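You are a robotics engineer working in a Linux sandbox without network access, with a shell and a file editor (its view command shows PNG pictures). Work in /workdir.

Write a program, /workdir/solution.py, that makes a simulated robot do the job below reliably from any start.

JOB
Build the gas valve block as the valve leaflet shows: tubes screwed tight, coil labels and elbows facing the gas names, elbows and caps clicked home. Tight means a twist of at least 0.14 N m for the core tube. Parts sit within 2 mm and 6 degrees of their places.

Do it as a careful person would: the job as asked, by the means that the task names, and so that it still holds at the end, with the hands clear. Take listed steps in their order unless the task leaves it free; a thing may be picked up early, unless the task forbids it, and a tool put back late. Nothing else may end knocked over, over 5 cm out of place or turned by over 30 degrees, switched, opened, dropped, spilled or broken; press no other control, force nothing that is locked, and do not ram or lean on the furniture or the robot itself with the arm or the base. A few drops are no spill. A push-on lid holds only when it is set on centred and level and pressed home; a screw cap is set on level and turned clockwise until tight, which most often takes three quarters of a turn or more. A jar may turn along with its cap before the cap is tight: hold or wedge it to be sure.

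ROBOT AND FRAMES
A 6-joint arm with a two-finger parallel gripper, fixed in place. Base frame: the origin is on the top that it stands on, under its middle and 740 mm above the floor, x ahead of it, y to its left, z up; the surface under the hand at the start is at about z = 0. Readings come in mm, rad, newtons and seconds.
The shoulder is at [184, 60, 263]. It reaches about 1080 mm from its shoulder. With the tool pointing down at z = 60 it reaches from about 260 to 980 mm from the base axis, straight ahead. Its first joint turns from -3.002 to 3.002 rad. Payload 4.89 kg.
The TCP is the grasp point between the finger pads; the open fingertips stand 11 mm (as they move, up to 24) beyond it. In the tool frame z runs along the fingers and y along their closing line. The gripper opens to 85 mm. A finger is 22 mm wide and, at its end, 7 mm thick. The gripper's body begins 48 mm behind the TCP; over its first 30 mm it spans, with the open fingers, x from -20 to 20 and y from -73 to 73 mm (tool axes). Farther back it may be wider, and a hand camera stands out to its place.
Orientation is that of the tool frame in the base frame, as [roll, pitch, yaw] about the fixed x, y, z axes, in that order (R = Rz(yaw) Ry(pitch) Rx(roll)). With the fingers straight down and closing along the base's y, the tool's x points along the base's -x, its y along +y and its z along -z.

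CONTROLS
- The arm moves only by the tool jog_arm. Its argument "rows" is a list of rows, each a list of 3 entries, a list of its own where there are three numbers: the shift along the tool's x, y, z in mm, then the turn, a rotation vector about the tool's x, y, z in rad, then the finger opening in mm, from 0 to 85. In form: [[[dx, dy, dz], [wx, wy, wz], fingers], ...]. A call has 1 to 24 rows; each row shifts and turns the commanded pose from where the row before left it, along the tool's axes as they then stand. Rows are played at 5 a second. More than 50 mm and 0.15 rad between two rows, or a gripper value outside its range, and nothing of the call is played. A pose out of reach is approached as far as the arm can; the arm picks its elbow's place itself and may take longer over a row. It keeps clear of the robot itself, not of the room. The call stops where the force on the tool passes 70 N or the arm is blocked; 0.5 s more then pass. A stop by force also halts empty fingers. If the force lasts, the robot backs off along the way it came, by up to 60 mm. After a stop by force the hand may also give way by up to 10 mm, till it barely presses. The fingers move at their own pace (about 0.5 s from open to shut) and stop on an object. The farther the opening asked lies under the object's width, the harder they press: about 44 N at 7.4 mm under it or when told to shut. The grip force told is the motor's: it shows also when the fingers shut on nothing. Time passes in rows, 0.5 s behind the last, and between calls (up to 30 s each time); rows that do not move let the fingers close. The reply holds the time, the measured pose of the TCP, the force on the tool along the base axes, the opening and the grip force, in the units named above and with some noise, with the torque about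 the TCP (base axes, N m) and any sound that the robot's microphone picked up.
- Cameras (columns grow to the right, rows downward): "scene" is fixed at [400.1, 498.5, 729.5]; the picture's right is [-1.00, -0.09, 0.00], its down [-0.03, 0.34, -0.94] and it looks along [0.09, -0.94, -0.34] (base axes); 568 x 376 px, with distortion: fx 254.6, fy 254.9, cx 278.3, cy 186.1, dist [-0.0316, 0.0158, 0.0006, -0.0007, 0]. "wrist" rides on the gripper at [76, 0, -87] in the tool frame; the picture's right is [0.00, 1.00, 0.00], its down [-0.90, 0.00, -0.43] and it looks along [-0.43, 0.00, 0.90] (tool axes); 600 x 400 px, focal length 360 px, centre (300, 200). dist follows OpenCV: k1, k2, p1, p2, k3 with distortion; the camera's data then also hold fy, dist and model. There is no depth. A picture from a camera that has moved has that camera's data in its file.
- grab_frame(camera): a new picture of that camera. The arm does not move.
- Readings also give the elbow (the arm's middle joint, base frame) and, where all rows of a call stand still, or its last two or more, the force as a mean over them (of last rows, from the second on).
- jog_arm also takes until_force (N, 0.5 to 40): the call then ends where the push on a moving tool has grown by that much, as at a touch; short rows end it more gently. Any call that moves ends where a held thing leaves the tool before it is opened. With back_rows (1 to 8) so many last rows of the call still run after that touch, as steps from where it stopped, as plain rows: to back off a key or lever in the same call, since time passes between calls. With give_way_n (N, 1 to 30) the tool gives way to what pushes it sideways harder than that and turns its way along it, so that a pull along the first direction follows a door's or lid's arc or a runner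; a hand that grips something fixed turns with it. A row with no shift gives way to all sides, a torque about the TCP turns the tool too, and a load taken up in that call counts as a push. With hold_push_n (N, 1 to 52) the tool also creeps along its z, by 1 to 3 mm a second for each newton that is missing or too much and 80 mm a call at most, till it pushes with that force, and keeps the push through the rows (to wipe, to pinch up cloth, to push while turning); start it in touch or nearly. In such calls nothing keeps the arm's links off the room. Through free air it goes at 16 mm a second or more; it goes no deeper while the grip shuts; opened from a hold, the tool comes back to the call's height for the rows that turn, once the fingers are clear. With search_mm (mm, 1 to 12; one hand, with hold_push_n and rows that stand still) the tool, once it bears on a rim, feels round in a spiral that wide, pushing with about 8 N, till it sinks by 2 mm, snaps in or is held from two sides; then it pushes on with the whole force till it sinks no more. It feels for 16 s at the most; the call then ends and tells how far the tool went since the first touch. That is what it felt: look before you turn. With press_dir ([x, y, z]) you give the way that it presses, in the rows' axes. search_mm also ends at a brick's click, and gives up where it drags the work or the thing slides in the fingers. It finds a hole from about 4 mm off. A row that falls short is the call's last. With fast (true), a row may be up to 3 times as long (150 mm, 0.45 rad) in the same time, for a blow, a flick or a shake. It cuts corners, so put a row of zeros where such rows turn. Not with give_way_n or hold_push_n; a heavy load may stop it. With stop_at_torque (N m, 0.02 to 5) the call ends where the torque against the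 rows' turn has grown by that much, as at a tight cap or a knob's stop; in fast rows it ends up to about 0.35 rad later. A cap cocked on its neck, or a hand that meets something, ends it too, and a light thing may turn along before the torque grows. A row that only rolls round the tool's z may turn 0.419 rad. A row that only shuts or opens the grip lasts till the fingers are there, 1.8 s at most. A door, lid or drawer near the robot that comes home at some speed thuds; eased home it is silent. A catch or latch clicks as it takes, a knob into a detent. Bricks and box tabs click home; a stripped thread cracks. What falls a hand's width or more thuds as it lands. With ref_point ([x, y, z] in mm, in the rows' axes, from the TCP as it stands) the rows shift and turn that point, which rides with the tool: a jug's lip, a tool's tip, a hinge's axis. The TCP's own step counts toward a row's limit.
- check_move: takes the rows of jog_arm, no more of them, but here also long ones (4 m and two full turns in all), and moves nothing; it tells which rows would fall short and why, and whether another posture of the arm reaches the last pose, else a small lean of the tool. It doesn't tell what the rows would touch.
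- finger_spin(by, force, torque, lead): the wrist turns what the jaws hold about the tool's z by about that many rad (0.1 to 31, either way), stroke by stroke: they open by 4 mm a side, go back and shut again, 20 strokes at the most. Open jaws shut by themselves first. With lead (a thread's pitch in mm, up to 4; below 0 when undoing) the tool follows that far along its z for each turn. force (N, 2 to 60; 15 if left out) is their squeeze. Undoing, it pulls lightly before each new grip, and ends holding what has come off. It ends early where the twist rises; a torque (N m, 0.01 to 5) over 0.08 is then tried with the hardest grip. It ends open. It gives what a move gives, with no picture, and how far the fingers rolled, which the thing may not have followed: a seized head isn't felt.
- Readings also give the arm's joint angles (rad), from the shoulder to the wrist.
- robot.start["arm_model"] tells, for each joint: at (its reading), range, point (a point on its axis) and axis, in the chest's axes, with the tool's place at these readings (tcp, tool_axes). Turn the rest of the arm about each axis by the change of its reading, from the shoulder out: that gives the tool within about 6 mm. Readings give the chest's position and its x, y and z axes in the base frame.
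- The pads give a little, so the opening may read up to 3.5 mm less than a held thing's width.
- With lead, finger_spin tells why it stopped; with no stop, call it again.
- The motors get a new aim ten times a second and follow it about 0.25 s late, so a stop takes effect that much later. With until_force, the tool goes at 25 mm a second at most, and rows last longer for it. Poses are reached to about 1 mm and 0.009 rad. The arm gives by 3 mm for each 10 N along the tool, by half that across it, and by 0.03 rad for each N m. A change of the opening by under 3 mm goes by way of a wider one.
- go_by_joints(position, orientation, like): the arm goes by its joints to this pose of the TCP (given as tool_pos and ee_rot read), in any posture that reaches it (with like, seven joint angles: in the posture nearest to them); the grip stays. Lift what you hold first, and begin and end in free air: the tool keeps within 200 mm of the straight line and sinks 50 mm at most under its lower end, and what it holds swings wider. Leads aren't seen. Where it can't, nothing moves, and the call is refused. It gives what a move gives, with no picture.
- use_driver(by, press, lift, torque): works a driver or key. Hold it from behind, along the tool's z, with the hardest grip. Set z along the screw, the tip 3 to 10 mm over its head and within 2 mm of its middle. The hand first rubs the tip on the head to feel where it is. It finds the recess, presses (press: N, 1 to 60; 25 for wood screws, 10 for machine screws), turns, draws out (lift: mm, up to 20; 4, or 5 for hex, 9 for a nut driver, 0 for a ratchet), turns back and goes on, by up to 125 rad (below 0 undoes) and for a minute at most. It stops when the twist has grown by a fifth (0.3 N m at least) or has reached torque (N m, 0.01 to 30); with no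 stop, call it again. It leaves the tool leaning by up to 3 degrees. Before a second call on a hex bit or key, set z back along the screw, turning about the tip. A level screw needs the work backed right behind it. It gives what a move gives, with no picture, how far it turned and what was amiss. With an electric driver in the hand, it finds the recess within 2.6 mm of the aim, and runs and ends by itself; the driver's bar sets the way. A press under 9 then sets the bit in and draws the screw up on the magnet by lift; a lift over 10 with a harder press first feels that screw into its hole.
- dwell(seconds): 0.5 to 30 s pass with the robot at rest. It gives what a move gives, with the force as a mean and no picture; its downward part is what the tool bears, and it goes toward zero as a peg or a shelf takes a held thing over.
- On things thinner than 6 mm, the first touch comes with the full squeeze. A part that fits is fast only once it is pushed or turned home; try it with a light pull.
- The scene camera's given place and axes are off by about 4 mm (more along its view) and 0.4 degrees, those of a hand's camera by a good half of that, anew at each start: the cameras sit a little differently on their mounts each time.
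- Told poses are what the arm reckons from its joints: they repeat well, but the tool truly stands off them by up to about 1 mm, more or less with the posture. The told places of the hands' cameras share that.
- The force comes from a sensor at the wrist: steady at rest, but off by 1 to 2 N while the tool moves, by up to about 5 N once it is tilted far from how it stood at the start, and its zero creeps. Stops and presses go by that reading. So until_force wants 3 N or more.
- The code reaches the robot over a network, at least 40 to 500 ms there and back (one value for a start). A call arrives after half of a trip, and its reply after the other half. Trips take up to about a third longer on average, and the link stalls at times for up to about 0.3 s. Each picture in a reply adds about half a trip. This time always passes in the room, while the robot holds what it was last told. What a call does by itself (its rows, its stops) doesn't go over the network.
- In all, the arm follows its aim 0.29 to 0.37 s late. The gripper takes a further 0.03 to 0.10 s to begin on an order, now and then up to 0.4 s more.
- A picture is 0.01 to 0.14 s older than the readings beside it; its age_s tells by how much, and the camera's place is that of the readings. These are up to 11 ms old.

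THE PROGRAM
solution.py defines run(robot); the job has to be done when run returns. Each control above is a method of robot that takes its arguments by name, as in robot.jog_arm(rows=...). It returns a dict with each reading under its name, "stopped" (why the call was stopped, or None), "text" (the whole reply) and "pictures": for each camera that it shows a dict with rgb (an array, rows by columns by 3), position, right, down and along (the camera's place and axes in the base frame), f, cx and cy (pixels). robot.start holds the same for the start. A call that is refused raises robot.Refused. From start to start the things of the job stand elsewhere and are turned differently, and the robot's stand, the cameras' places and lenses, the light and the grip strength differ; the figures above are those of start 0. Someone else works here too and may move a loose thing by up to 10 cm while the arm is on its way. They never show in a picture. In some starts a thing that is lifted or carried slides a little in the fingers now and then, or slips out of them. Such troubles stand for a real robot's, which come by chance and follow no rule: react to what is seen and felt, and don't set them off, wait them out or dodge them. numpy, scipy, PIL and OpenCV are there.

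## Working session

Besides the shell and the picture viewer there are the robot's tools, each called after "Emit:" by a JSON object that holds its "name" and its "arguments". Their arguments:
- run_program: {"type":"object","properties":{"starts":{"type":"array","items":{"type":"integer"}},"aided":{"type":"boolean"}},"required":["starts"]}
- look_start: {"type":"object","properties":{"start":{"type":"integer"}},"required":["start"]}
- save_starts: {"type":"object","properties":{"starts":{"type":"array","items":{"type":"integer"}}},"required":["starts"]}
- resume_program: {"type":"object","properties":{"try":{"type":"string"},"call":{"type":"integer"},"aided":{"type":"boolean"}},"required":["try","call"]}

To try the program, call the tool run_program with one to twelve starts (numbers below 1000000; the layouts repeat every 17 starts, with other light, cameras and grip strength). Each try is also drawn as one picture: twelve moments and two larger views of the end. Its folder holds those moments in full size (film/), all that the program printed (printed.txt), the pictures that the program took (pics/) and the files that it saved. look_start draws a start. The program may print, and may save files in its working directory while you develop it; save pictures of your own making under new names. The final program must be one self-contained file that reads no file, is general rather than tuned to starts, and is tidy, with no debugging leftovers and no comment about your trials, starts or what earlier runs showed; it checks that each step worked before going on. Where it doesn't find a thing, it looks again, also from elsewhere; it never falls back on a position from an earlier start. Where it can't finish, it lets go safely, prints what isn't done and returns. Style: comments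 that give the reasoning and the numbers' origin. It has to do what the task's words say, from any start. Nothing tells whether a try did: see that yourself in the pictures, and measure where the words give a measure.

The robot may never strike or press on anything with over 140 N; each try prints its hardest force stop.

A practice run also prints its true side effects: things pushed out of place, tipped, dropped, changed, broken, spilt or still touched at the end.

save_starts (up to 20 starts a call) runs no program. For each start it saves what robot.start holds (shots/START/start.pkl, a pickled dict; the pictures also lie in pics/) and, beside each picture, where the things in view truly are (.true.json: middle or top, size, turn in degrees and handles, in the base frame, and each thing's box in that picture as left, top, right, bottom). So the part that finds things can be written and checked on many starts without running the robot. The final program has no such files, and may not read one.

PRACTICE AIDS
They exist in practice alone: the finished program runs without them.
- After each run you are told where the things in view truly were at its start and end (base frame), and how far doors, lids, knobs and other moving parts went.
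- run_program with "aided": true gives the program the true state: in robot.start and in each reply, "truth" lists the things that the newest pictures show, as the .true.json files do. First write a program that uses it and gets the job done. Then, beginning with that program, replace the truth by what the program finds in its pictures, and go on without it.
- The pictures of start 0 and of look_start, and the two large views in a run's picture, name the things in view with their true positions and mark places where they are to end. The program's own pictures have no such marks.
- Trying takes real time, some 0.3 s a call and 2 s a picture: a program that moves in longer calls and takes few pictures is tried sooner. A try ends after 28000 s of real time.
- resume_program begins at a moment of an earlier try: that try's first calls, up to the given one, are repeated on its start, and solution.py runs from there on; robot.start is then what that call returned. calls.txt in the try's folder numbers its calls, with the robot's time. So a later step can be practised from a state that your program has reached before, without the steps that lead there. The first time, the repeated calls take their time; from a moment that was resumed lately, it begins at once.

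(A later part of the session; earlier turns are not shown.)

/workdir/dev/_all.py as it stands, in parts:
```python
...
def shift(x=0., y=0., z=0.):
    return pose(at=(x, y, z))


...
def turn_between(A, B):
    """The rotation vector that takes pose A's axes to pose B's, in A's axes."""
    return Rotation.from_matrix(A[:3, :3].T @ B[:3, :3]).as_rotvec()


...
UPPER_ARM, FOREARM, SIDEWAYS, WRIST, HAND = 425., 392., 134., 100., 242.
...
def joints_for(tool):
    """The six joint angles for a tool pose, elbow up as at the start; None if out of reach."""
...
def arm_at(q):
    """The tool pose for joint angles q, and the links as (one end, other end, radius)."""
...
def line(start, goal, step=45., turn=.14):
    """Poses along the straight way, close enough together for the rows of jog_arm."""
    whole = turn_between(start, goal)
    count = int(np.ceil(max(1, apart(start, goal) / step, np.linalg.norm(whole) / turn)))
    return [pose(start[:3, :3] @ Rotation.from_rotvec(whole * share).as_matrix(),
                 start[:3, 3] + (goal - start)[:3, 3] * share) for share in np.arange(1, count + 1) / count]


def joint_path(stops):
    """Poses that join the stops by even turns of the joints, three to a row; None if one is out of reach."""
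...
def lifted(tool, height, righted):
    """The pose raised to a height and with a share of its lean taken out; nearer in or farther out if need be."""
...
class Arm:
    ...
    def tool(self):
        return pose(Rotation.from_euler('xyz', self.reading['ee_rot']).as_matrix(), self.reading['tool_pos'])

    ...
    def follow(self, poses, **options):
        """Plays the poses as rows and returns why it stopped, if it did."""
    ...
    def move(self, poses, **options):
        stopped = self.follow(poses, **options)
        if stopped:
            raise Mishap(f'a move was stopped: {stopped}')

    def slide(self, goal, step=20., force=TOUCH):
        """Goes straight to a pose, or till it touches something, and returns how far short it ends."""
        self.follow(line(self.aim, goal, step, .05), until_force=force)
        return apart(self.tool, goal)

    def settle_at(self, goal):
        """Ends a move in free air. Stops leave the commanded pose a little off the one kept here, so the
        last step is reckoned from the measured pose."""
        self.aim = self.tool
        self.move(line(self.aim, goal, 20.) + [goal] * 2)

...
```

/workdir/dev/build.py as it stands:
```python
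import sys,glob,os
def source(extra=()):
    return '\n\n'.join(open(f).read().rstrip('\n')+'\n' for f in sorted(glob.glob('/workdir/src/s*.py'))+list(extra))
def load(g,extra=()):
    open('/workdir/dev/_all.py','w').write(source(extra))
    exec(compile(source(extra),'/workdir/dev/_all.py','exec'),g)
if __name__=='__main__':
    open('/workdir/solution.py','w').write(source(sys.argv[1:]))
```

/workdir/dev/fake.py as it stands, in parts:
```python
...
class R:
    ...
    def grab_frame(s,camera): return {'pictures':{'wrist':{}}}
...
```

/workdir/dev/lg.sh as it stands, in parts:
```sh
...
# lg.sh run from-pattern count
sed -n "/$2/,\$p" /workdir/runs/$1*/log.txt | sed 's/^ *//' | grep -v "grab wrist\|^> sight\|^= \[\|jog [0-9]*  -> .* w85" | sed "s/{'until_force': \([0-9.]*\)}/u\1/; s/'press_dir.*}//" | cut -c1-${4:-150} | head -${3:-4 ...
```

Emit:
{"name": "run_program", "arguments": {"starts": [131], "aided": true}}

```text
start 131: the program ran to its end; ended at 10 s after 8 calls; force stops 0; side effects: none; picture: runs/017_start131/film.png
truly, at the start (base frame, mm): valve plunger middle [348.0, 720.0, 20.0], turned -59.0 degrees; valve coil middle [40.0, 563.0, 17.0], turned 170.0 degrees; valve plunger middle [361.0, 930.0, 20.0], turned -98.0 degrees; valve coil middle [43.0, 487.0, 17.0], turned 57.0 degrees; valve plunger middle [53.0, 622.0, 20.0], turned 76.0 degrees; valve coil middle [128.0, 212.0, 17.0], turned 177.0 degrees; core tube middle [127.0, 623.0, 30.0], turned 103.0 degrees; coil cap middle [351.0, 462.0, 6.0], turned -89.0 degrees; green hose elbow middle [67.0, 849.0, 8.0], turned -71.0 degrees; core tube middle [209.0, 931.0, 30.0], turned -5.0 degrees; coil cap middle [299.0, 232.0, 6.0], turned 61.0 degrees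; red hose elbow middle [104.0, 782.0, 8.0], turned -47.0 degrees; core tube middle [95.0, 736.0, 30.0], turned -131.0 degrees; coil cap middle [102.0, 380.0, 6.0], turned 52.0 degrees; blue hose elbow middle [361.0, 527.0, 9.0], turned 52.0 degrees; gas manifold middle [240.0, 600.0, 22.0], turned -90.0 degrees
truly, at the end (base frame, mm): valve plunger middle [348.0, 720.0, 20.0], turned -59.0 degrees; valve coil middle [40.0, 563.0, 17.0], turned 170.0 degrees; valve plunger middle [361.0, 930.0, 20.0], turned -98.0 degrees; valve coil middle [43.0, 487.0, 17.0], turned 57.0 degrees; valve plunger middle [53.0, 622.0, 20.0], turned 76.0 degrees; valve coil middle [128.0, 212.0, 17.0], turned 177.0 degrees; core tube middle [127.0, 623.0, 30.0], turned 103.0 degrees; coil cap middle [351.0, 462.0, 6.0], turned -89.0 degrees; green hose elbow middle [67.0, 849.0, 8.0], turned -71.0 degrees; core tube middle [209.0, 931.0, 30.0], turned -5.0 degrees; coil cap middle [299.0, 232.0, 6.0], turned 61.0 degrees; red hose elbow middle [104.0, 782.0, 8.0], turned -47.0 degrees; core tube middle [95.0, 736.0, 30.0], turned -131.0 degrees; coil cap middle [102.0, 380.0, 6.0], turned 52.0 degrees; blue hose elbow middle [361.0, 527.0, 9.0], turned 52.0 degrees; plunger rack middle [240.0, 835.0, 10.0], turned -90.0 degrees
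200 [ 79. 769.  55.] [263, 445, 120, 120, 104, 131] every row is in reach
230 [ 79. 769.  25.] [263, 422, 90, 90, 74, 101] every row is in reach
240 [ 79. 769.  15.] [263, 414, 80, 80, 64, 91] every row is in reach
260 [ 79. 769.  -5.] [263, 398, 60, 60, 44, 71] every row is in reach
```

```bash
cd /workdir && sed -n '270,274p' runs/016_start131/calls.txt; cat > /tmp/exp.py <<'E'
def run(robot):
    np.set_printoptions(precision=3,suppress=True,linewidth=200,legacy='1.25')
    arm=Arm(robot); arm.opening=48.; T=arm.tool
    for d in (20,30,35,40,45,50,60):
        goal=T@shift(z=d); s=arm.slide(goal); r=arm.reading
        q=np.delete(np.array(r['joint angles'] if 'joint angles' in r else r['joint_angles']),2)
        print(d,(arm.tool-goal)[:3,3].round(1),turn_between(goal,arm.tool),q-joints_for(goal),r['force'],r['stopped'],[round(min(a[2],b[2])) for a,b,_ in arm_at(q)[1]])
        arm.aim=goal
    print(r['text']); print([(a.round(),b.round()) for a,b,_ in arm_at(q)[1]])
    robot.grab_frame(camera='scene')
E
python dev/build.py /tmp/exp.py; python - <<'E'
import pickle,glob
d=pickle.load(open(glob.glob('/workdir/shots/*/start.pkl')[0],'rb')); print(d.keys())
E
```

```text
270 757.8 s jog_arm
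271 758.0 s grab_frame
272 759.5 s jog_arm
273 762.7 s jog_arm
274 766.0 s jog_arm
dict_keys(['stopped', 'text', 't', 'tool_pos', 'ee_rot', 'force', 'torque', 'width', 'gripper_force', 'joint angles', 'elbow', 'chest position', 'chest axes', 'pictures', 'arm_model'])
```

Emit:
{"name": "resume_program", "arguments": {"try": "016_start131", "call": 272, "aided": true}}

```text
start 131: the program ran to its end; ended at 767 s after 8 calls; force stops 0; side effects: valve coil0 is still touched; picture: runs/018_start131/film.png
truly, at the start (base frame, mm): valve plunger middle [348.0, 720.0, 20.0], turned -59.0 degrees; valve coil middle [40.0, 563.0, 17.0], turned 170.0 degrees; valve plunger middle [361.0, 930.0, 20.0], turned -98.0 degrees; valve coil middle [43.0, 487.0, 17.0], turned 57.0 degrees; valve plunger middle [53.0, 622.0, 20.0], turned 76.0 degrees; valve coil middle [128.0, 212.0, 17.0], turned 177.0 degrees; core tube middle [127.0, 623.0, 30.0], turned 103.0 degrees; coil cap middle [351.0, 462.0, 6.0], turned -89.0 degrees; green hose elbow middle [67.0, 849.0, 8.0], turned -71.0 degrees; core tube middle [209.0, 931.0, 30.0], turned -5.0 degrees; coil cap middle [299.0, 232.0, 6.0], turned 61.0 degrees; red hose elbow middle [104.0, 782.0, 8.0], turned -47.0 degrees; core tube middle [95.0, 736.0, 30.0], turned -131.0 degrees; coil cap middle [102.0, 380.0, 6.0], turned 52.0 degrees; blue hose elbow middle [361.0, 527.0, 9.0], turned 52.0 degrees; gas manifold middle [240.0, 600.0, 22.0], turned -90.0 degrees
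truly, at the end (base frame, mm): valve coil middle [45.0, 567.0, 22.0], turned 164.0 degrees; valve coil middle [43.0, 487.0, 17.0], turned 57.0 degrees; valve coil middle [128.0, 212.0, 17.0], turned 177.0 degrees; core tube middle [257.0, 665.0, 67.0], turned 103.0 degrees; coil cap middle [351.0, 462.0, 6.0], turned -89.0 degrees; green hose elbow middle [207.0, 666.0, 46.0], turned -91.0 degrees; core tube middle [257.0, 533.0, 67.0], turned -10.0 degrees; coil cap middle [299.0, 232.0, 6.0], turned 61.0 degrees; red hose elbow middle [104.0, 782.0, 8.0], turned -47.0 degrees; core tube middle [257.0, 599.0, 67.0], turned -141.0 degrees; coil cap middle [102.0, 380.0, 6.0], turned 52.0 degrees; blue hose elbow middle [361.0, 527.0, 9.0], turned 52.0 degrees; plunger rack middle [240.0, 835.0, 10.0], turned -90.0 degrees; gas manifold middle [239.0, 599.0, 22.0], turned -90.0 degrees; valve leaflet middle [492.0, 649.0, 133.0], turned -92.0 degrees; coil rack middle [240.0, 365.0, 8.0], turned -90.0 degrees
20 [-0.1 -0.8 -0.5] [0. 0. 0.] [-0.    -0.001  0.002  0.    -0.001  0.   ] [-0.1, 0.1, -5.2] None [263, 446, 112, 112, 96, 120]
30 [-0.2 -0.9  0.6] [0. 0. 0.] [ 0.001 -0.003  0.002 -0.001  0.001  0.002] [-0.8, 0.2, -5.0] None [263, 440, 107, 107, 90, 116]
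35 [-0.5 -0.7 -0.5] [0. 0. 0.] [ 0.002 -0.     0.002 -0.001 -0.     0.002] [-0.8, 0.0, -4.5] None [263, 437, 102, 102, 86, 112]
40 [-0.4 -0.4  0.2] [0. 0. 0.] [ 0.    -0.001  0.002 -0.001  0.     0.001] [0.0, 0.2, -5.2] None [263, 434, 100, 100, 83, 110]
45 [-0.4  0.4  0.8] [0. 0. 0.] [ 0.001 -0.002  0.001 -0.002 -0.001  0.001] [-0.7, -0.4, -4.3] None [263, 431, 97, 97, 80, 108]
50 [-1.1  1.2  4.9] [0.002 0.002 0.005] [ 0.002 -0.005  0.001  0.     0.002  0.002] [-0.2, 0.7, -4.3] None [263, 430, 96, 96, 79, 109]
60 [-2.4  3.9 11.8] [0.009 0.005 0.012] [ 0.003 -0.014 -0.002 -0.002  0.001  0.002] [0.0, 0.3, -4.8] None [263, 427, 96, 96, 78, 110]
t: 766.5
tool_pos: [77.0, 772.5, 35.8]
ee_rot: [-3.105, -1.052, 0.438]
force: [0.0, 0.3, -4.8]
torque: [0.19, -0.48, -0.07]
width: 48.6
gripper_force: 0.0
joint angles: [1.623, 1.175, 0.0, 1.4, 3.204, 2.484, -2.295]
elbow: [33.1, 391.0, 426.7]
joints allow a turn about the tool's z of: [5.236, -0.698]
the forearm leant on something, up to 68 N
chest position: [-0.1, -0.4, 262.9]
chest axes: [[1.0, 0.0, 0.0001], [0.0, 1.0, 0.0013], [-0.0001, -0.0013, 1.0]]
hardest press of base, trunk or arm so far: 68 N
[(array([-78.,  -7., 263.]), array([-98., 384., 427.])), (array([-98., 384., 427.]), array([ 40., 392., 427.])), (array([ 40., 392., 427.]), array([ 29., 602.,  96.])), (array([ 49., 603.,  96.]), array([-105.,  595.,   96.])), (array([-104.,  571.,   78.]), array([-109.,  675.,  155.])), (array([-133.,  663.,  170.]), array([-40., 712., 110.]))]
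```

```bash
cd /workdir && ls runs/018_start131/pics runs/018_start131/film | head -30; cat dev/selfan.py | head -30; ls runs | head -40 | tr '\n' ' '
```

```text
runs/018_start131/film:
00_0s.png
01_26s.png
02_47s.png
03_72s.png
04_123s.png
05_155s.png
06_186s.png
07_232s.png
08_354s.png
09_521s.png
10_655s.png
11_767s.png

runs/018_start131/pics:
320_scene.json
320_scene.png
import build,pickle,glob,re,collections
build.load(globals(),['survey_exp.py'])
np.set_printoptions(linewidth=200,suppress=True)
def seg(P,a,b):
    t=np.clip((P-a)@(b-a)/((b-a)@(b-a)),0,1); return np.linalg.norm(P-a-t[:,None]*(b-a),axis=1)
plate=Box((-125,-218,0),(152,92,97))
def feats(q):
    T,L=arm_at(q); H=apply(T,hand_points(85)); W=[np.linspace(a,b,16) for a,b,r in L]
    wr=np.vstack(W[2:]); col=(np.array([60,0,0.]),np.array([60,0,300.])); mast=(np.array([-85,-165,0.]),np.array([-85,-165,1000.]))
    return [seg(H,*L[0][:2]).min(),seg(H,*L[1][:2]).min(),seg(H,*col).min(),seg(H,*mast).min(),seg(wr,*L[0][:2]).min(),seg(wr,*col).min(),seg(wr,*mast).min(),seg(W[0],*mast).min(),seg(W[1],*mast).min(),plate.distance(H).min(),plate.distance(wr).min()]
print('H-up H-fore H-col H-mast W-up W-col W-mast U-mast F-mast H-pl W-pl')
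for f in glob.glob('../runs/011*/self.pkl'):
    ok=[];bad=[]
    for qs,t in pickle.load(open(f,'rb')):
        m=re.search(r'would fall short: row ([\d, ]+) \(row \d+: ([^;]*);',t)
        k=int(m.group(1).split(',')[0])-1 if m else len(qs)
        ok+=list(qs[:k]); bad+=list(qs[k:k+1])
    O=np.array([feats(q) for q in ok]); print(f); print(np.round(np.sort(O,0)[[0,3]]).astype(int))
    for q in bad:
        F=np.array(feats(q))
        if F[7]>45: print('   bad',np.round(F).astype(int),np.round(q,1),np.round(arm_at(q)[1][0][1]))
002_start7 003_start0 004_start0 006_start7 007_start7 008_start7 009_start7 010_start100 010_start101 010_start102 010_start103 010_start104 010_start105 011_start101 011_start102 011_start106 012_start106 012_start107 012_start108 012_start109 012_start110 012_start111 012_start112 012_start113 012_start114 012_start115 012_start116 012_start118 013_start101 013_start106 014_start106 015_start119 015_start120 015_start121 015_start122 015_start123 015_start124 015_start125 015_start126 016_start127 
```

View /workdir/runs/018_start131/film.png

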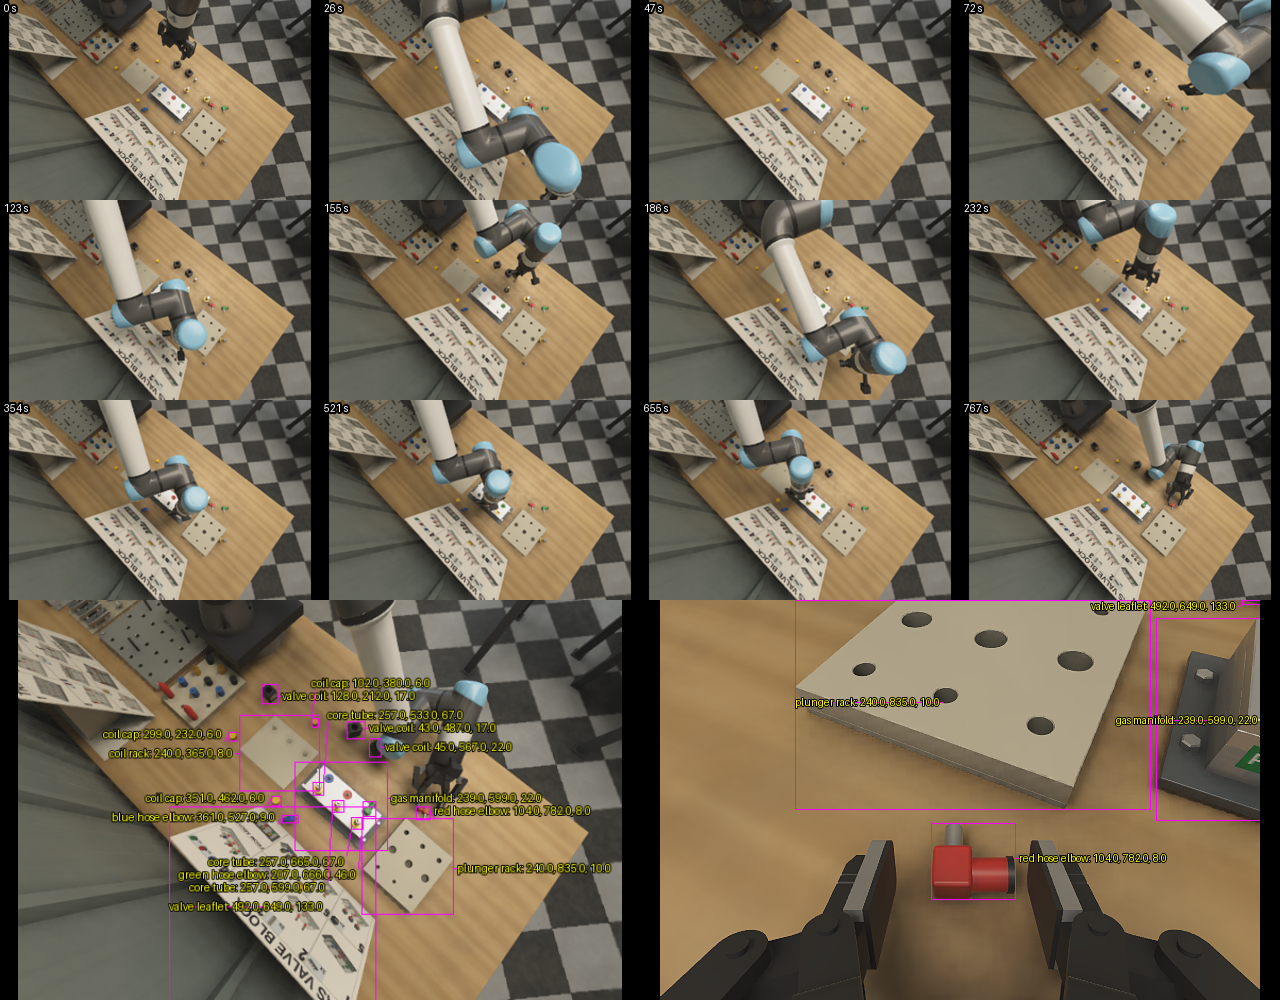

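```bash
cd /workdir && cat > /tmp/exp.py <<'E'
def run(robot):
    np.set_printoptions(precision=2,suppress=True,linewidth=200,legacy='1.25')
    arm=Arm(robot); arm.opening=20.
    arm.move(line(arm.aim,lifted(arm.aim,360,0)))
    def post(r,z,rise,q5):
        x,zz=r,z-263; bend=(x*x+zz*zz-UPPER_ARM**2-FOREARM**2)/(2*UPPER_ARM*FOREARM); q3=np.arccos(bend)
        q2=np.arctan2(x,zz)-np.arctan2(FOREARM*np.sin(q3),UPPER_ARM+FOREARM*bend)
        return arm_at(np.array([1.72,q2,q3,q2+q3+rise,q5,0.]))[0]
    for r,rise,q5 in ((620,.6,2.85),(620,1.0,2.85),(620,1.57,2.85),(780,.6,2.85),(780,1.57,2.85),(780,2.2,2.)):
        up=post(r,260,rise,q5)
        try:
            arm.move(joint_path([arm.aim,up])[2::3]); arm.settle_at(up)
            arm.slide(shift(z=-160)@up)
            for d in range(164,235,4):
                goal=shift(z=-d)@up; arm.aim=arm.tool; arm.follow([goal]*2,until_force=5); t=arm.reading['text']
                if 'leant' in t or arm.reading['stopped'] or (arm.tool-goal)[2,3]>3: break
            q=np.delete(np.array(arm.reading['joint angles']),2); L=arm_at(q)[1]
            print(r,rise,'knuckle',L[2][1].round(),'cap',L[4][0].round(),'tool z',arm.tool[2,3].round(),arm.reading['stopped'],[l for l in t.split('\n') if 'leant' in l],[k for k in arm.reading if k not in robot.start])
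            arm.aim=arm.tool; arm.move(line(arm.aim,up))
        except Exception as e: print(r,rise,e)
E
python dev/build.py /tmp/exp.py
```

```text
(no output)
```

Emit:
{"name": "run_program", "arguments": {"starts": [131], "aided": true}}

```text
start 131: the program ran to its end; ended at 119 s after 71 calls; force stops 0; side effects: none; picture: runs/019_start131/film.png
truly, at the start (base frame, mm): valve plunger middle [348.0, 720.0, 20.0], turned -59.0 degrees; valve coil middle [40.0, 563.0, 17.0], turned 170.0 degrees; valve plunger middle [361.0, 930.0, 20.0], turned -98.0 degrees; valve coil middle [43.0, 487.0, 17.0], turned 57.0 degrees; valve plunger middle [53.0, 622.0, 20.0], turned 76.0 degrees; valve coil middle [128.0, 212.0, 17.0], turned 177.0 degrees; core tube middle [127.0, 623.0, 30.0], turned 103.0 degrees; coil cap middle [351.0, 462.0, 6.0], turned -89.0 degrees; green hose elbow middle [67.0, 849.0, 8.0], turned -71.0 degrees; core tube middle [209.0, 931.0, 30.0], turned -5.0 degrees; coil cap middle [299.0, 232.0, 6.0], turned 61.0 degrees; red hose elbow middle [104.0, 782.0, 8.0], turned -47.0 degrees; core tube middle [95.0, 736.0, 30.0], turned -131.0 degrees; coil cap middle [102.0, 380.0, 6.0], turned 52.0 degrees; blue hose elbow middle [361.0, 527.0, 9.0], turned 52.0 degrees; gas manifold middle [240.0, 600.0, 22.0], turned -90.0 degrees
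truly, at the end (base frame, mm): valve plunger middle [348.0, 720.0, 20.0], turned -59.0 degrees; valve coil middle [40.0, 563.0, 17.0], turned 170.0 degrees; valve plunger middle [361.0, 930.0, 20.0], turned -98.0 degrees; valve coil middle [43.0, 487.0, 17.0], turned 57.0 degrees; valve plunger middle [53.0, 622.0, 20.0], turned 76.0 degrees; valve coil middle [128.0, 212.0, 17.0], turned 177.0 degrees; core tube middle [127.0, 623.0, 30.0], turned 103.0 degrees; coil cap middle [351.0, 462.0, 6.0], turned -89.0 degrees; green hose elbow middle [67.0, 849.0, 8.0], turned -71.0 degrees; core tube middle [209.0, 931.0, 30.0], turned -5.0 degrees; coil cap middle [299.0, 232.0, 6.0], turned 61.0 degrees; red hose elbow middle [104.0, 782.0, 8.0], turned -47.0 degrees; core tube middle [95.0, 736.0, 30.0], turned -131.0 degrees; coil cap middle [102.0, 380.0, 6.0], turned 52.0 degrees; blue hose elbow middle [361.0, 527.0, 9.0], turned 52.0 degrees
620 0.6 knuckle [-33. 616.  67.] cap [-162.  571.   50.] tool z 69.0 None ['the forearm leant on something, up to 46 N'] ["joints allow a turn about the tool's z of", 'the forearm leant on something, up to 46 N', 'hardest press of base, trunk or arm so far']
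620 1.0 knuckle [-33. 615.  68.] cap [-163.  579.   42.] tool z 115.0 None ['the forearm leant on something, up to 36 N'] ["joints allow a turn about the tool's z of", 'the forearm leant on something, up to 36 N', 'hardest press of base, trunk or arm so far']
620 1.57 a move was refused: row 1 steps farther than a row can; nothing moved
780 0.6 knuckle [-55. 771.  62.] cap [-184.  727.   45.] tool z 63.0 None ['the forearm leant on something, up to 7 N'] ["joints allow a turn about the tool's z of", 'the forearm leant on something, up to 7 N', 'hardest press of base, trunk or arm so far']
780 1.57 knuckle [-57. 774.  63.] cap [-190.  754.   33.] tool z 164.0 None ['the forearm leant on something, up to 5 N'] ["joints allow a turn about the tool's z of", 'the forearm leant on something, up to 5 N', 'hardest press of base, trunk or arm so far']
780 2.2 knuckle [-55. 772.  63.] cap [-190.  769.   39.] tool z 274.0 None ['the forearm leant on something, up to 22 N'] ["joints allow a turn about the tool's z of", 'the forearm leant on something, up to 22 N', 'hardest press of base, trunk or arm so far']
```

```bash
cd /workdir && for s in 134 131; do echo == $s; grep -n "> carry <coil\|rate coil \[ *6[0-9]\|recheck <coil\|> inspect\|MISHAP the part does" runs/016_start$s/log.txt | sed 's/  */ /g' | cut -c1-170 | sed -n '7,26p'; done
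```

```text
== 134
524: recheck <coil [399.6 -63.3 -0.1] t0> moved 0.5 e0.74 c0.87 [err [-0.9 0.7 0. ] tilt 0/0 yaw -1] 
549: > carry <coil [351.7 93.8 33.9] t180> <move c9.8 w39 o55 lean 30/60> <target [ 33.8 -264. 16. ]> False
554: recheck <coil [351.8 94. 33.9] t180> moved 0.2 e0.70 c0.83 [err [-1.3 -0.9 0. ] tilt 180/0 yaw 177] 
569: recheck <coil [ 51.1 -267.2 17.1] t90> moved 0.8 e0.70 c0.78 [err [-0.2 -0.3 1.1] tilt 90/90 yaw 42] 
570: > carry <coil [ 51.1 -267.2 17.1] t90> <move c11.9 w39 o55 lean 30/60> <target [66. 20. 55.]> True
575: recheck <coil [ 50.4 -269.2 17.1] t90> moved 2.2 e0.74 c0.88 [err [-2.4 0.3 1.1] tilt 90/90 yaw 43] 
598: rate coil [66. 20. 54.4] 198 e0.71 c0.90 [err [-1.1 0.5 -0.5] tilt 0/180 yaw -179]
600: > inspect
626: rate coil [66. 20. 55.6] 232 e0.83 c0.82 [err [-1.7 -0.2 0.7] tilt 0/180 yaw 180]
629: > carry <coil [66. 20. 89.6] t180> <move c11.2 w32 o48 lean 60/67> <target [ 55.1 -280. 14.4]> False
650: recheck <coil [ 49.9 -267.6 15.4] t53> moved 1.3 e0.92 c0.92 [err [0.7 0.1 1.4] tilt 53/52 yaw -0] 
651: > carry <coil [ 49.9 -267.6 15.4] t53> <move c4.8 w32 o48 lean 23/30> <target [66. 20. 55.]> True
657: recheck <coil [ 49.7 -268.6 15.4] t53> moved 1.1 e0.87 c0.96 [err [-0.4 0.1 1.4] tilt 53/52 yaw 0] 
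681: rate coil [66. 20. 55.5] 213 e0.83 c0.81 [err [-1.2 0.1 0.5] tilt 0/0 yaw 1]
683: > inspect
709: rate coil [66. 20. 55.6] 231 e0.83 c0.81 [err [-1.5 0. 0.7] tilt 0/0 yaw -0]
805: > inspect
831: rate coil [66. 20. 56.] 192 e0.83 c0.78 [err [-1.6 -0. 1.1] tilt 0/0 yaw -0]
== 131
776: recheck <coil [ 382.2 -106.9 0. ] t0> moved 0.2 e0.81 c0.77 [err [ 0.6 -1.3 0. ] tilt 0/0 yaw 1] 
801: > carry <coil [ 115.8 -189.4 33. ] t179> <move c10.3 w39 o55 lean 30/60> <target [ 2.7 -317. 16. ]> False
806: recheck <coil [ 117.3 -190.1 33. ] t179> moved 1.7 e0.74 c0.89 [err [-0.3 -3.1 -1.1] tilt 179/0 yaw -177] 
821: recheck <coil [ -6.9 -316.7 15.8] t90> moved 0.9 e0.64 c0.88 [err [ 0.6 -0. -0.3] tilt 90/90 yaw 171] 
822: > carry <coil [ -6.9 -316.7 15.8] t90> <move c12.4 w39 o55 lean 60/30> <target [66. 20. 55.]> True
828: recheck <coil [ -6.7 -317.6 15.8] t90> moved 0.9 e0.75 c0.81 [err [-0.2 -0.3 -0.3] tilt 90/90 yaw 171] 
851: rate coil [66. 20. 54.1] 184 e0.61 c0.92 [err [ 0.4 -2.2 -1. ] tilt 0/180 yaw 180]
853: > inspect
879: rate coil [66. 20. 55.2] 244 e0.81 c0.89 [err [ 0.5 -1.1 0.2] tilt 0/180 yaw 180]
882: > carry <coil [66. 20. 89.2] t180> <move c11.2 w32 o48 lean 60/67> <target [ 55.1 -200. 14.4]> False
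903: recheck <coil [ 26.7 -190.9 14.7] t53> moved 1.4 e0.04 c0.56 [err [-10.1 -18.7 3.5] tilt 53/0 yaw 1] GONE
904: ! MISHAP the part does not stand where it was put
939: > carry <coil [ 18.9 -186.4 0. ] t0> <move c3.3 w32 o48 lean 0/0> <target [66. 20. 55.]> True
944: recheck <coil [ 19.1 -186.2 0. ] t0> moved 0.2 e0.81 c0.88 [err [ 0.3 -1.1 0. ] tilt 0/0 yaw 0] 
967: rate coil [66. 20. 55.] 204 e0.75 c0.83 [err [ 0.8 -0.9 0. ] tilt 0/0 yaw -0]
969: > inspect
995: rate coil [66. 20. 55.8] 227 e0.79 c0.83 [err [ 0.6 -1.5 0.8] tilt 0/0 yaw -1]
1090: > inspect
1116: rate coil [66. 20. 56.4] 190 e0.81 c0.80 [err [ 0.5 -1.4 1.3] tilt 0/0 yaw -1]
```

```bash
cd /workdir && wc -l src/* && cat src/s1* src/s2*
```

```text
   144 src/s1_geom.py
   182 src/s2_shapes.py
    86 src/s3_things.py
   327 src/s4_vision.py
   241 src/s5_world.py
   414 src/s6_plan.py
   104 src/s7_arm.py
   434 src/s8_job.py
  1932 total
import itertools
from collections import namedtuple
from contextlib import suppress
from copy import copy
from functools import lru_cache

import cv2
import numpy as np
from scipy import ndimage
from scipy.spatial.transform import Rotation

# ---------------------------------------------------------------------------------------------
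# Poses (4 x 4 matrices, mm) and the arm's kinematics
# ---------------------------------------------------------------------------------------------

UP = np.array([0., 0., 1.])


def pose(turn=np.eye(3), at=(0, 0, 0)):
    T = np.eye(4)
    T[:3, :3], T[:3, 3] = turn, at
    return T


def shift(x=0., y=0., z=0.):
    return pose(at=(x, y, z))


def spin(axis, degrees):
    """A turn about the x (0), y (1) or z (2) axis."""
    T = np.eye(4)
    i, j = (axis + 1) % 3, (axis + 2) % 3
    T[i, i] = T[j, j] = np.cos(np.radians(degrees))
    T[j, i] = np.sin(np.radians(degrees))
    T[i, j] = -T[j, i]
    return T


def inverse(T):
    return pose(T[:3, :3].T, -T[:3, :3].T @ T[:3, 3])


def apply(T, points):
    return np.asarray(points, float) @ T[:3, :3].T + T[:3, 3]


def unit(v):
    return v / (np.linalg.norm(v, axis=-1, keepdims=True) + 1e-12)


def cross(a, b):
    """For single vectors, where numpy's own is slow."""
    return np.array([a[1] * b[2] - a[2] * b[1], a[2] * b[0] - a[0] * b[2], a[0] * b[1] - a[1] * b[0]])


def turn_between(A, B):
    """The rotation vector that takes pose A's axes to pose B's, in A's axes."""
    return Rotation.from_matrix(A[:3, :3].T @ B[:3, :3]).as_rotvec()


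def nudged(T, step):
    """T shifted by step[:3] and turned by step[3:], both in its own axes."""
    return T @ pose(Rotation.from_rotvec(step[3:]).as_matrix(), step[:3])


def pointed(T, axis):
    """T turned about its origin, by as little as will do, to have its z along a unit vector."""
    normal = cross(T[:3, 2], axis)
    angle = np.arctan2(np.linalg.norm(normal), T[:3, 2] @ axis)
    return pose(Rotation.from_rotvec(angle * unit(normal)).as_matrix() @ T[:3, :3], T[:3, 3])


def apart(A, B):
    return np.linalg.norm(A[:3, 3] - B[:3, 3])


def tilt(axis):
    """The angle in degrees between a unit vector and the vertical."""
    return np.degrees(np.arccos(np.clip(axis[2], -1, 1)))


# Link lengths and joint ranges as robot.start["arm_model"] gives them. Plans stay 0.1 rad inside the
# ranges, and more at the elbow, since a stretched arm follows a straight line badly.
SHOULDER = np.array([60., 0., 263.])
UPPER_ARM, FOREARM, SIDEWAYS, WRIST, HAND = 425., 392., 134., 100., 242.
JOINT_RANGES = np.array([[-2.97, -1.66, 0., -1.15, 0.2, -3.05], [2.97, 1.95, 2.86, 4.76, 2.94, 3.05]])
PLAN_RANGES = JOINT_RANGES + [[.1, .1, .25, .1, .15, .1], [-.1, -.1, -.1, -.1, -.15, -.1]]


def within(q, ranges):
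    return ((q >= ranges[0]) & (q <= ranges[1])).all()


def arm_axes(q1):
    """The level directions along and across the arm's plane."""
    return np.array([np.cos(q1), np.sin(q1), 0.]), np.array([-np.sin(q1), np.cos(q1), 0.])


def joints_for(tool):
    """The six joint angles for a tool pose, elbow up as at the start; None if out of reach."""
    ahead = tool[:3, 2]
    wrist = tool[:3, 3] - HAND * ahead - SHOULDER
    radius = np.hypot(wrist[0], wrist[1])
    if radius < SIDEWAYS + 25:
        return None
    q1 = np.arctan2(wrist[1], wrist[0]) - np.arcsin(SIDEWAYS / radius)
    along, across = arm_axes(q1)
    link = unit(cross(ahead, across))
    x, z = (wrist - WRIST * link) @ along, wrist[2] - WRIST * link[2]
    bend = (x * x + z * z - UPPER_ARM ** 2 - FOREARM ** 2) / (2 * UPPER_ARM * FOREARM)
    if abs(bend) > 1.02:
        return None
    q3 = np.arccos(np.clip(bend, -1, 1))
    q2 = np.arctan2(x, z) - np.arctan2(FOREARM * np.sin(q3), UPPER_ARM + FOREARM * bend)
    q4 = q2 + q3 + np.arctan2(link[2], link @ along)
    q5 = np.arccos(np.clip(ahead @ across, -1, 1))
    q = np.array([q1, q2, q3, q4, q5, np.arctan2(tool[:3, 1] @ link, -tool[:3, 0] @ link)])
    return q if within(q, JOINT_RANGES) else None


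def arm_at(q):
    """The tool pose for joint angles q, and the links as (one end, other end, radius)."""
    along, across = arm_axes(q[0])
    elbow = SHOULDER + UPPER_ARM * (np.sin(q[1]) * along + np.cos(q[1]) * UP)
    knuckle = elbow + FOREARM * (np.sin(q[1] + q[2]) * along + np.cos(q[1] + q[2]) * UP)
    link = np.cos(q[3] - q[1] - q[2]) * along + np.sin(q[3] - q[1] - q[2]) * UP
    ahead = np.cos(q[4]) * across + np.sin(q[4]) * cross(across, link)
    wrist = knuckle + SIDEWAYS * across + WRIST * link
    x = -link * np.cos(q[5]) - cross(ahead, link) * np.sin(q[5])
    tool = pose(np.c_[x, cross(ahead, x), ahead], wrist + HAND * ahead)
    links = [(SHOULDER + 138 * across, elbow + 138 * across, 72), (elbow + 138 * across, elbow, 72),
             (elbow, knuckle, 55), (knuckle - 20 * across, knuckle + SIDEWAYS * across, 52),
             (wrist - 130 * link, wrist, 52), (wrist - 30 * ahead, wrist + 90 * ahead, 48)]
    return tool, links


# The hand camera's pose on the tool, from the robot's description (x right, y down, z ahead).
CAMERA = pose(np.array([[0, 1, 0], [-.9026, 0, -.4305], [-.4305, 0, .9026]]).T, (76, 0, -87))


def view_pose(target, distance, azimuth, slant, roll=0):
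    """The tool pose that has the camera look at target from an azimuth, slant degrees off the vertical."""
    camera = pose(at=target) @ spin(2, azimuth - 90) @ spin(0, -slant) @ shift(z=distance) @ spin(0, 180)
    return camera @ spin(2, roll) @ inverse(CAMERA)
# ---------------------------------------------------------------------------------------------
# Solids. A shape is a tuple of them; it serves both to find a thing in pictures and to keep clear of it.
# ---------------------------------------------------------------------------------------------

class Box:
    WAYS = np.repeat(np.eye(3), 4, 0)
    CORNERS = np.array([np.roll([0., a, b], k) for k in range(3) for a in (-1, 1) for b in (-1, 1)])

    def __init__(self, low, high, colour='', bevel=0.):
        self.low, self.high = np.array(low, float), np.array(high, float)
        self.middle, self.half = (self.low + self.high) / 2, (self.high - self.low) / 2
        self.colour, self.bevel = colour, bevel

    def distance(self, points):
        out = np.abs(points - self.middle) - (self.half - self.bevel)
        return np.linalg.norm(np.maximum(out, 0), axis=-1) + np.minimum(out.max(-1), 0) - self.bevel

    def surface(self, step):
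        grid = np.stack(np.meshgrid(*[np.linspace(-1, 1, 2 + int(2 * h / step)) for h in self.half]), -1)
        grid = grid.reshape(-1, 3)
        return self.middle + self.half * grid[np.abs(grid).max(1) == 1]

    def edges(self, eye, step):
        """Points on the edges and the edges' directions."""
        cores = self.middle + self.CORNERS * (self.half - self.bevel)
        # A rounded edge shows its outline where one face is seen, and its crest where both are.
        out = unit(np.cross(self.WAYS, eye - cores))
        out *= np.sign((out * self.CORNERS).sum(1, keepdims=True))
        out = np.where((out * self.CORNERS).min(1, keepdims=True) < 0, unit(self.CORNERS), out)
        halves = self.WAYS @ self.half - 1.5 * self.bevel
        counts = (2 * halves / step + .3).astype(int)
        edge = np.repeat(np.arange(12), counts)
        along = ((np.arange(len(edge)) - (np.cumsum(counts) - counts)[edge] + .5) / counts[edge] * 2 - 1) * halves[edge]
        return (cores + self.bevel * out)[edge] + along[:, None] * self.WAYS[edge], self.WAYS[edge]


class Round:
    """A cylinder along the x (0), y (1) or z (2) axis, with chamfered ends."""

    def __init__(self, radius, start, end, colour='', chamfers=(0, 0), at=(0, 0, 0), axis=2):
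        self.radius, self.start, self.end, self.colour, self.chamfers = radius, start, end, colour, chamfers
        self.at = np.array(at, float)
        self.a, self.u, self.v = np.roll(np.eye(3), -axis, 0)
        self.low = self.at + start * self.a - radius * (self.u + self.v)
        self.high = self.at + end * self.a + radius * (self.u + self.v)
        self.rings = {(radius, start + chamfers[0]), (radius, end - chamfers[1]),
                      (radius - chamfers[0], start), (radius - chamfers[1], end)}

    def distance(self, points):
        local = points - self.at
        z, out = local @ self.a, np.hypot(local @ self.u, local @ self.v) - self.radius
        beyond = np.maximum(self.start - z, z - self.end)
        plain = np.hypot(np.maximum(out, 0), np.maximum(beyond, 0)) + np.minimum(np.maximum(out, beyond), 0)
        slope = out + np.maximum(self.start + self.chamfers[0] - z, z - self.end + self.chamfers[1])
        return np.maximum(plain, slope * np.sqrt(.5))

    def ring(self, radius, z, step):
        angles = np.linspace(0, 2 * np.pi, max(8, int(2 * np.pi * radius / step)), endpoint=False)[:, None]
        cos, sin = np.cos(angles), np.sin(angles)
        return self.at + z * self.a + radius * (cos * self.u + sin * self.v), cos * self.v - sin * self.u

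    def surface(self, step):
        heights = np.linspace(self.start, self.end, 2 + int((self.end - self.start) / step))
        rings = [(self.radius, z) for z in heights]
        rings += itertools.product(np.arange(self.radius - step, 0, -step), (self.start, self.end))
        return np.vstack([self.ring(radius, z, step)[0] for radius, z in rings])

    def edges(self, eye, step):
        """Points on the rims and on the outline as seen from eye, and the edges' directions."""
        points, ways = map(list, zip(*[self.ring(radius, z, step) for radius, z in sorted(self.rings)]))
        x, y = (eye - self.at) @ self.u, (eye - self.at) @ self.v
        start, length = self.start + self.chamfers[0], self.end - self.start - sum(self.chamfers)
        if np.hypot(x, y) > self.radius and length > 1:
            count = max(1, int(length / step))
            line = self.at + np.outer(start + length * (np.arange(count) + .5) / count, self.a)
            for angle in np.arctan2(y, x) + np.array([-1, 1]) * np.arccos(self.radius / np.hypot(x, y)):
                points.append(line + self.radius * (np.cos(angle) * self.u + np.sin(angle) * self.v))
                ways.append(np.tile(self.a, (count, 1)))
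        return np.vstack(points), np.vstack(ways)


class Tent:
    """A leaflet card that leans back from its foot at y = 0; all behind its face counts as solid."""
    LEAN = 27.

    def __init__(self, left, right):
        self.low, self.high = np.array([left, 0., 0.]), np.array([right, 200., 267.])
        self.box = Box(self.low, self.high)

    def distance(self, points):
        return np.maximum(self.box.distance(points), points @ -spin(0, -self.LEAN)[:3, 1])


class Ground:
    """A grid over the bench in the block's frame. Its covered cells make a solid: unknown things that
    count as 90 mm tall, and as tall as the leaflet along the back of the bench."""
    CELL = 2.
    X, Y = np.meshgrid(np.arange(-700, 760, CELL), np.arange(-420, 400, CELL))
    low, high = np.array([-700., -420., 0.]), np.array([760., 400., 270.])

    def __init__(self, covered):
        self.maps = [(self.CELL * (ndimage.distance_transform_edt(~cells) - 1), height)
                     for cells, height in ((covered, 90), (covered & (self.Y > 150), 270)) if cells.any()]

    @classmethod
    def points(cls, frame, height=0.):
        return apply(frame, np.dstack([cls.X, cls.Y, np.full(cls.X.shape, height)]))

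    def distance(self, points):
        cells = np.rint((points[..., :2] - self.low[:2]) / self.CELL).astype(int)
        i, j = cells[..., 1].clip(0, self.X.shape[0] - 1), cells[..., 0].clip(0, self.X.shape[1] - 1)
        return np.min([np.maximum(flat[i, j], points[..., 2] - height) for flat, height in self.maps]
                      + [np.full(i.shape, 999.)], 0)


def distance_to(shape, points):
    return np.min([solid.distance(points) for solid in shape], 0)


@lru_cache(None)
def surface_of(shape, step=4.):
    points = np.vstack([solid.surface(step) for solid in shape])
    return points[distance_to(shape, points) > -.5]


def fingertip(opening):
    """How far the fingertips stand beyond the TCP: they swing on 57.5 mm links, from 11 mm when open."""
    return np.sqrt(57.5 ** 2 - (opening / 2 - 5.7) ** 2) - 33


PAD_HALF = 11.  # half a finger's width
HAND_BODY = (Box((-20, -45, -105), (20, 45, -48)), Round(40, -150, -78), Box((-56, -20, -128), (-30, 20, -88)),
             Box((54, -22, -112), (98, 22, -65)), Box((30, -10, -135), (80, 10, -95)))


@lru_cache(None)
def finger_shape(opening):
    """Pads, finger backs and links, as measured in pictures of the gripper; the pads come first."""
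    y, tip = opening / 2, fingertip(opening)
    # Half the width, how far out, and from where to where along the tool.
    boxes = ((PAD_HALF, y + 7.5, tip - 38, tip), (9, y + 15, tip - 40, tip - 10), (9, y + 21, tip - 45, tip - 24),
             (9, y + 27, tip - 50, tip - 35), (20, y + 15, -50, tip - 37), (14.5, y + 32, -50, tip - 44),
             (14.5, 44 + .7 * y, -50, tip - 53), (14.5, 56 + .4 * y, -105, -48))
    return tuple(Box((-half, min(side * y, side * out), back), (half, max(side * y, side * out), front))
                 for half, out, back, front in boxes for side in (-1, 1))


@lru_cache(None)
def hand_balls(opening):
    """The hand's surface as points, each with a margin that grows with the doubt about that part's size."""
    fingers = finger_shape(opening)
    groups = [(surface_of(fingers[:4], 4.), 0.), (surface_of(fingers[4:], 8.), .5), (surface_of(HAND_BODY, 10.), 4.)]
    return np.vstack([p for p, _ in groups]), np.concatenate([np.full(len(p), margin) for p, margin in groups])


class Body:
    """A shape at a pose."""

    def __init__(self, shape, at):
        self.shape, self.pose = shape, at
        low, high = np.min([s.low for s in shape], 0), np.max([s.high for s in shape], 0)
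        self.hull = Box(low, high)

    def local(self, points):
        return (points - self.pose[:3, 3]) @ self.pose[:3, :3]

    def distance(self, points):
        return distance_to(self.shape, self.local(points))

    def holds(self, points):
        """Which of the points lie inside."""
        local = self.local(points)
        inside = (np.abs(local - self.hull.middle) < self.hull.half).all(-1)
        if inside.any():
            inside[inside] = distance_to(self.shape, local[inside]) < -.12
        return inside

    def gap(self, points, radii, enough):
        """The least distance to balls of these radii, or enough if it is more."""
        local = self.local(points)
        near = (np.abs(local - self.hull.middle) - self.hull.half).max(1) - radii < enough
        return min(enough, (distance_to(self.shape, local[near]) - radii[near]).min()) if near.any() else enough
```

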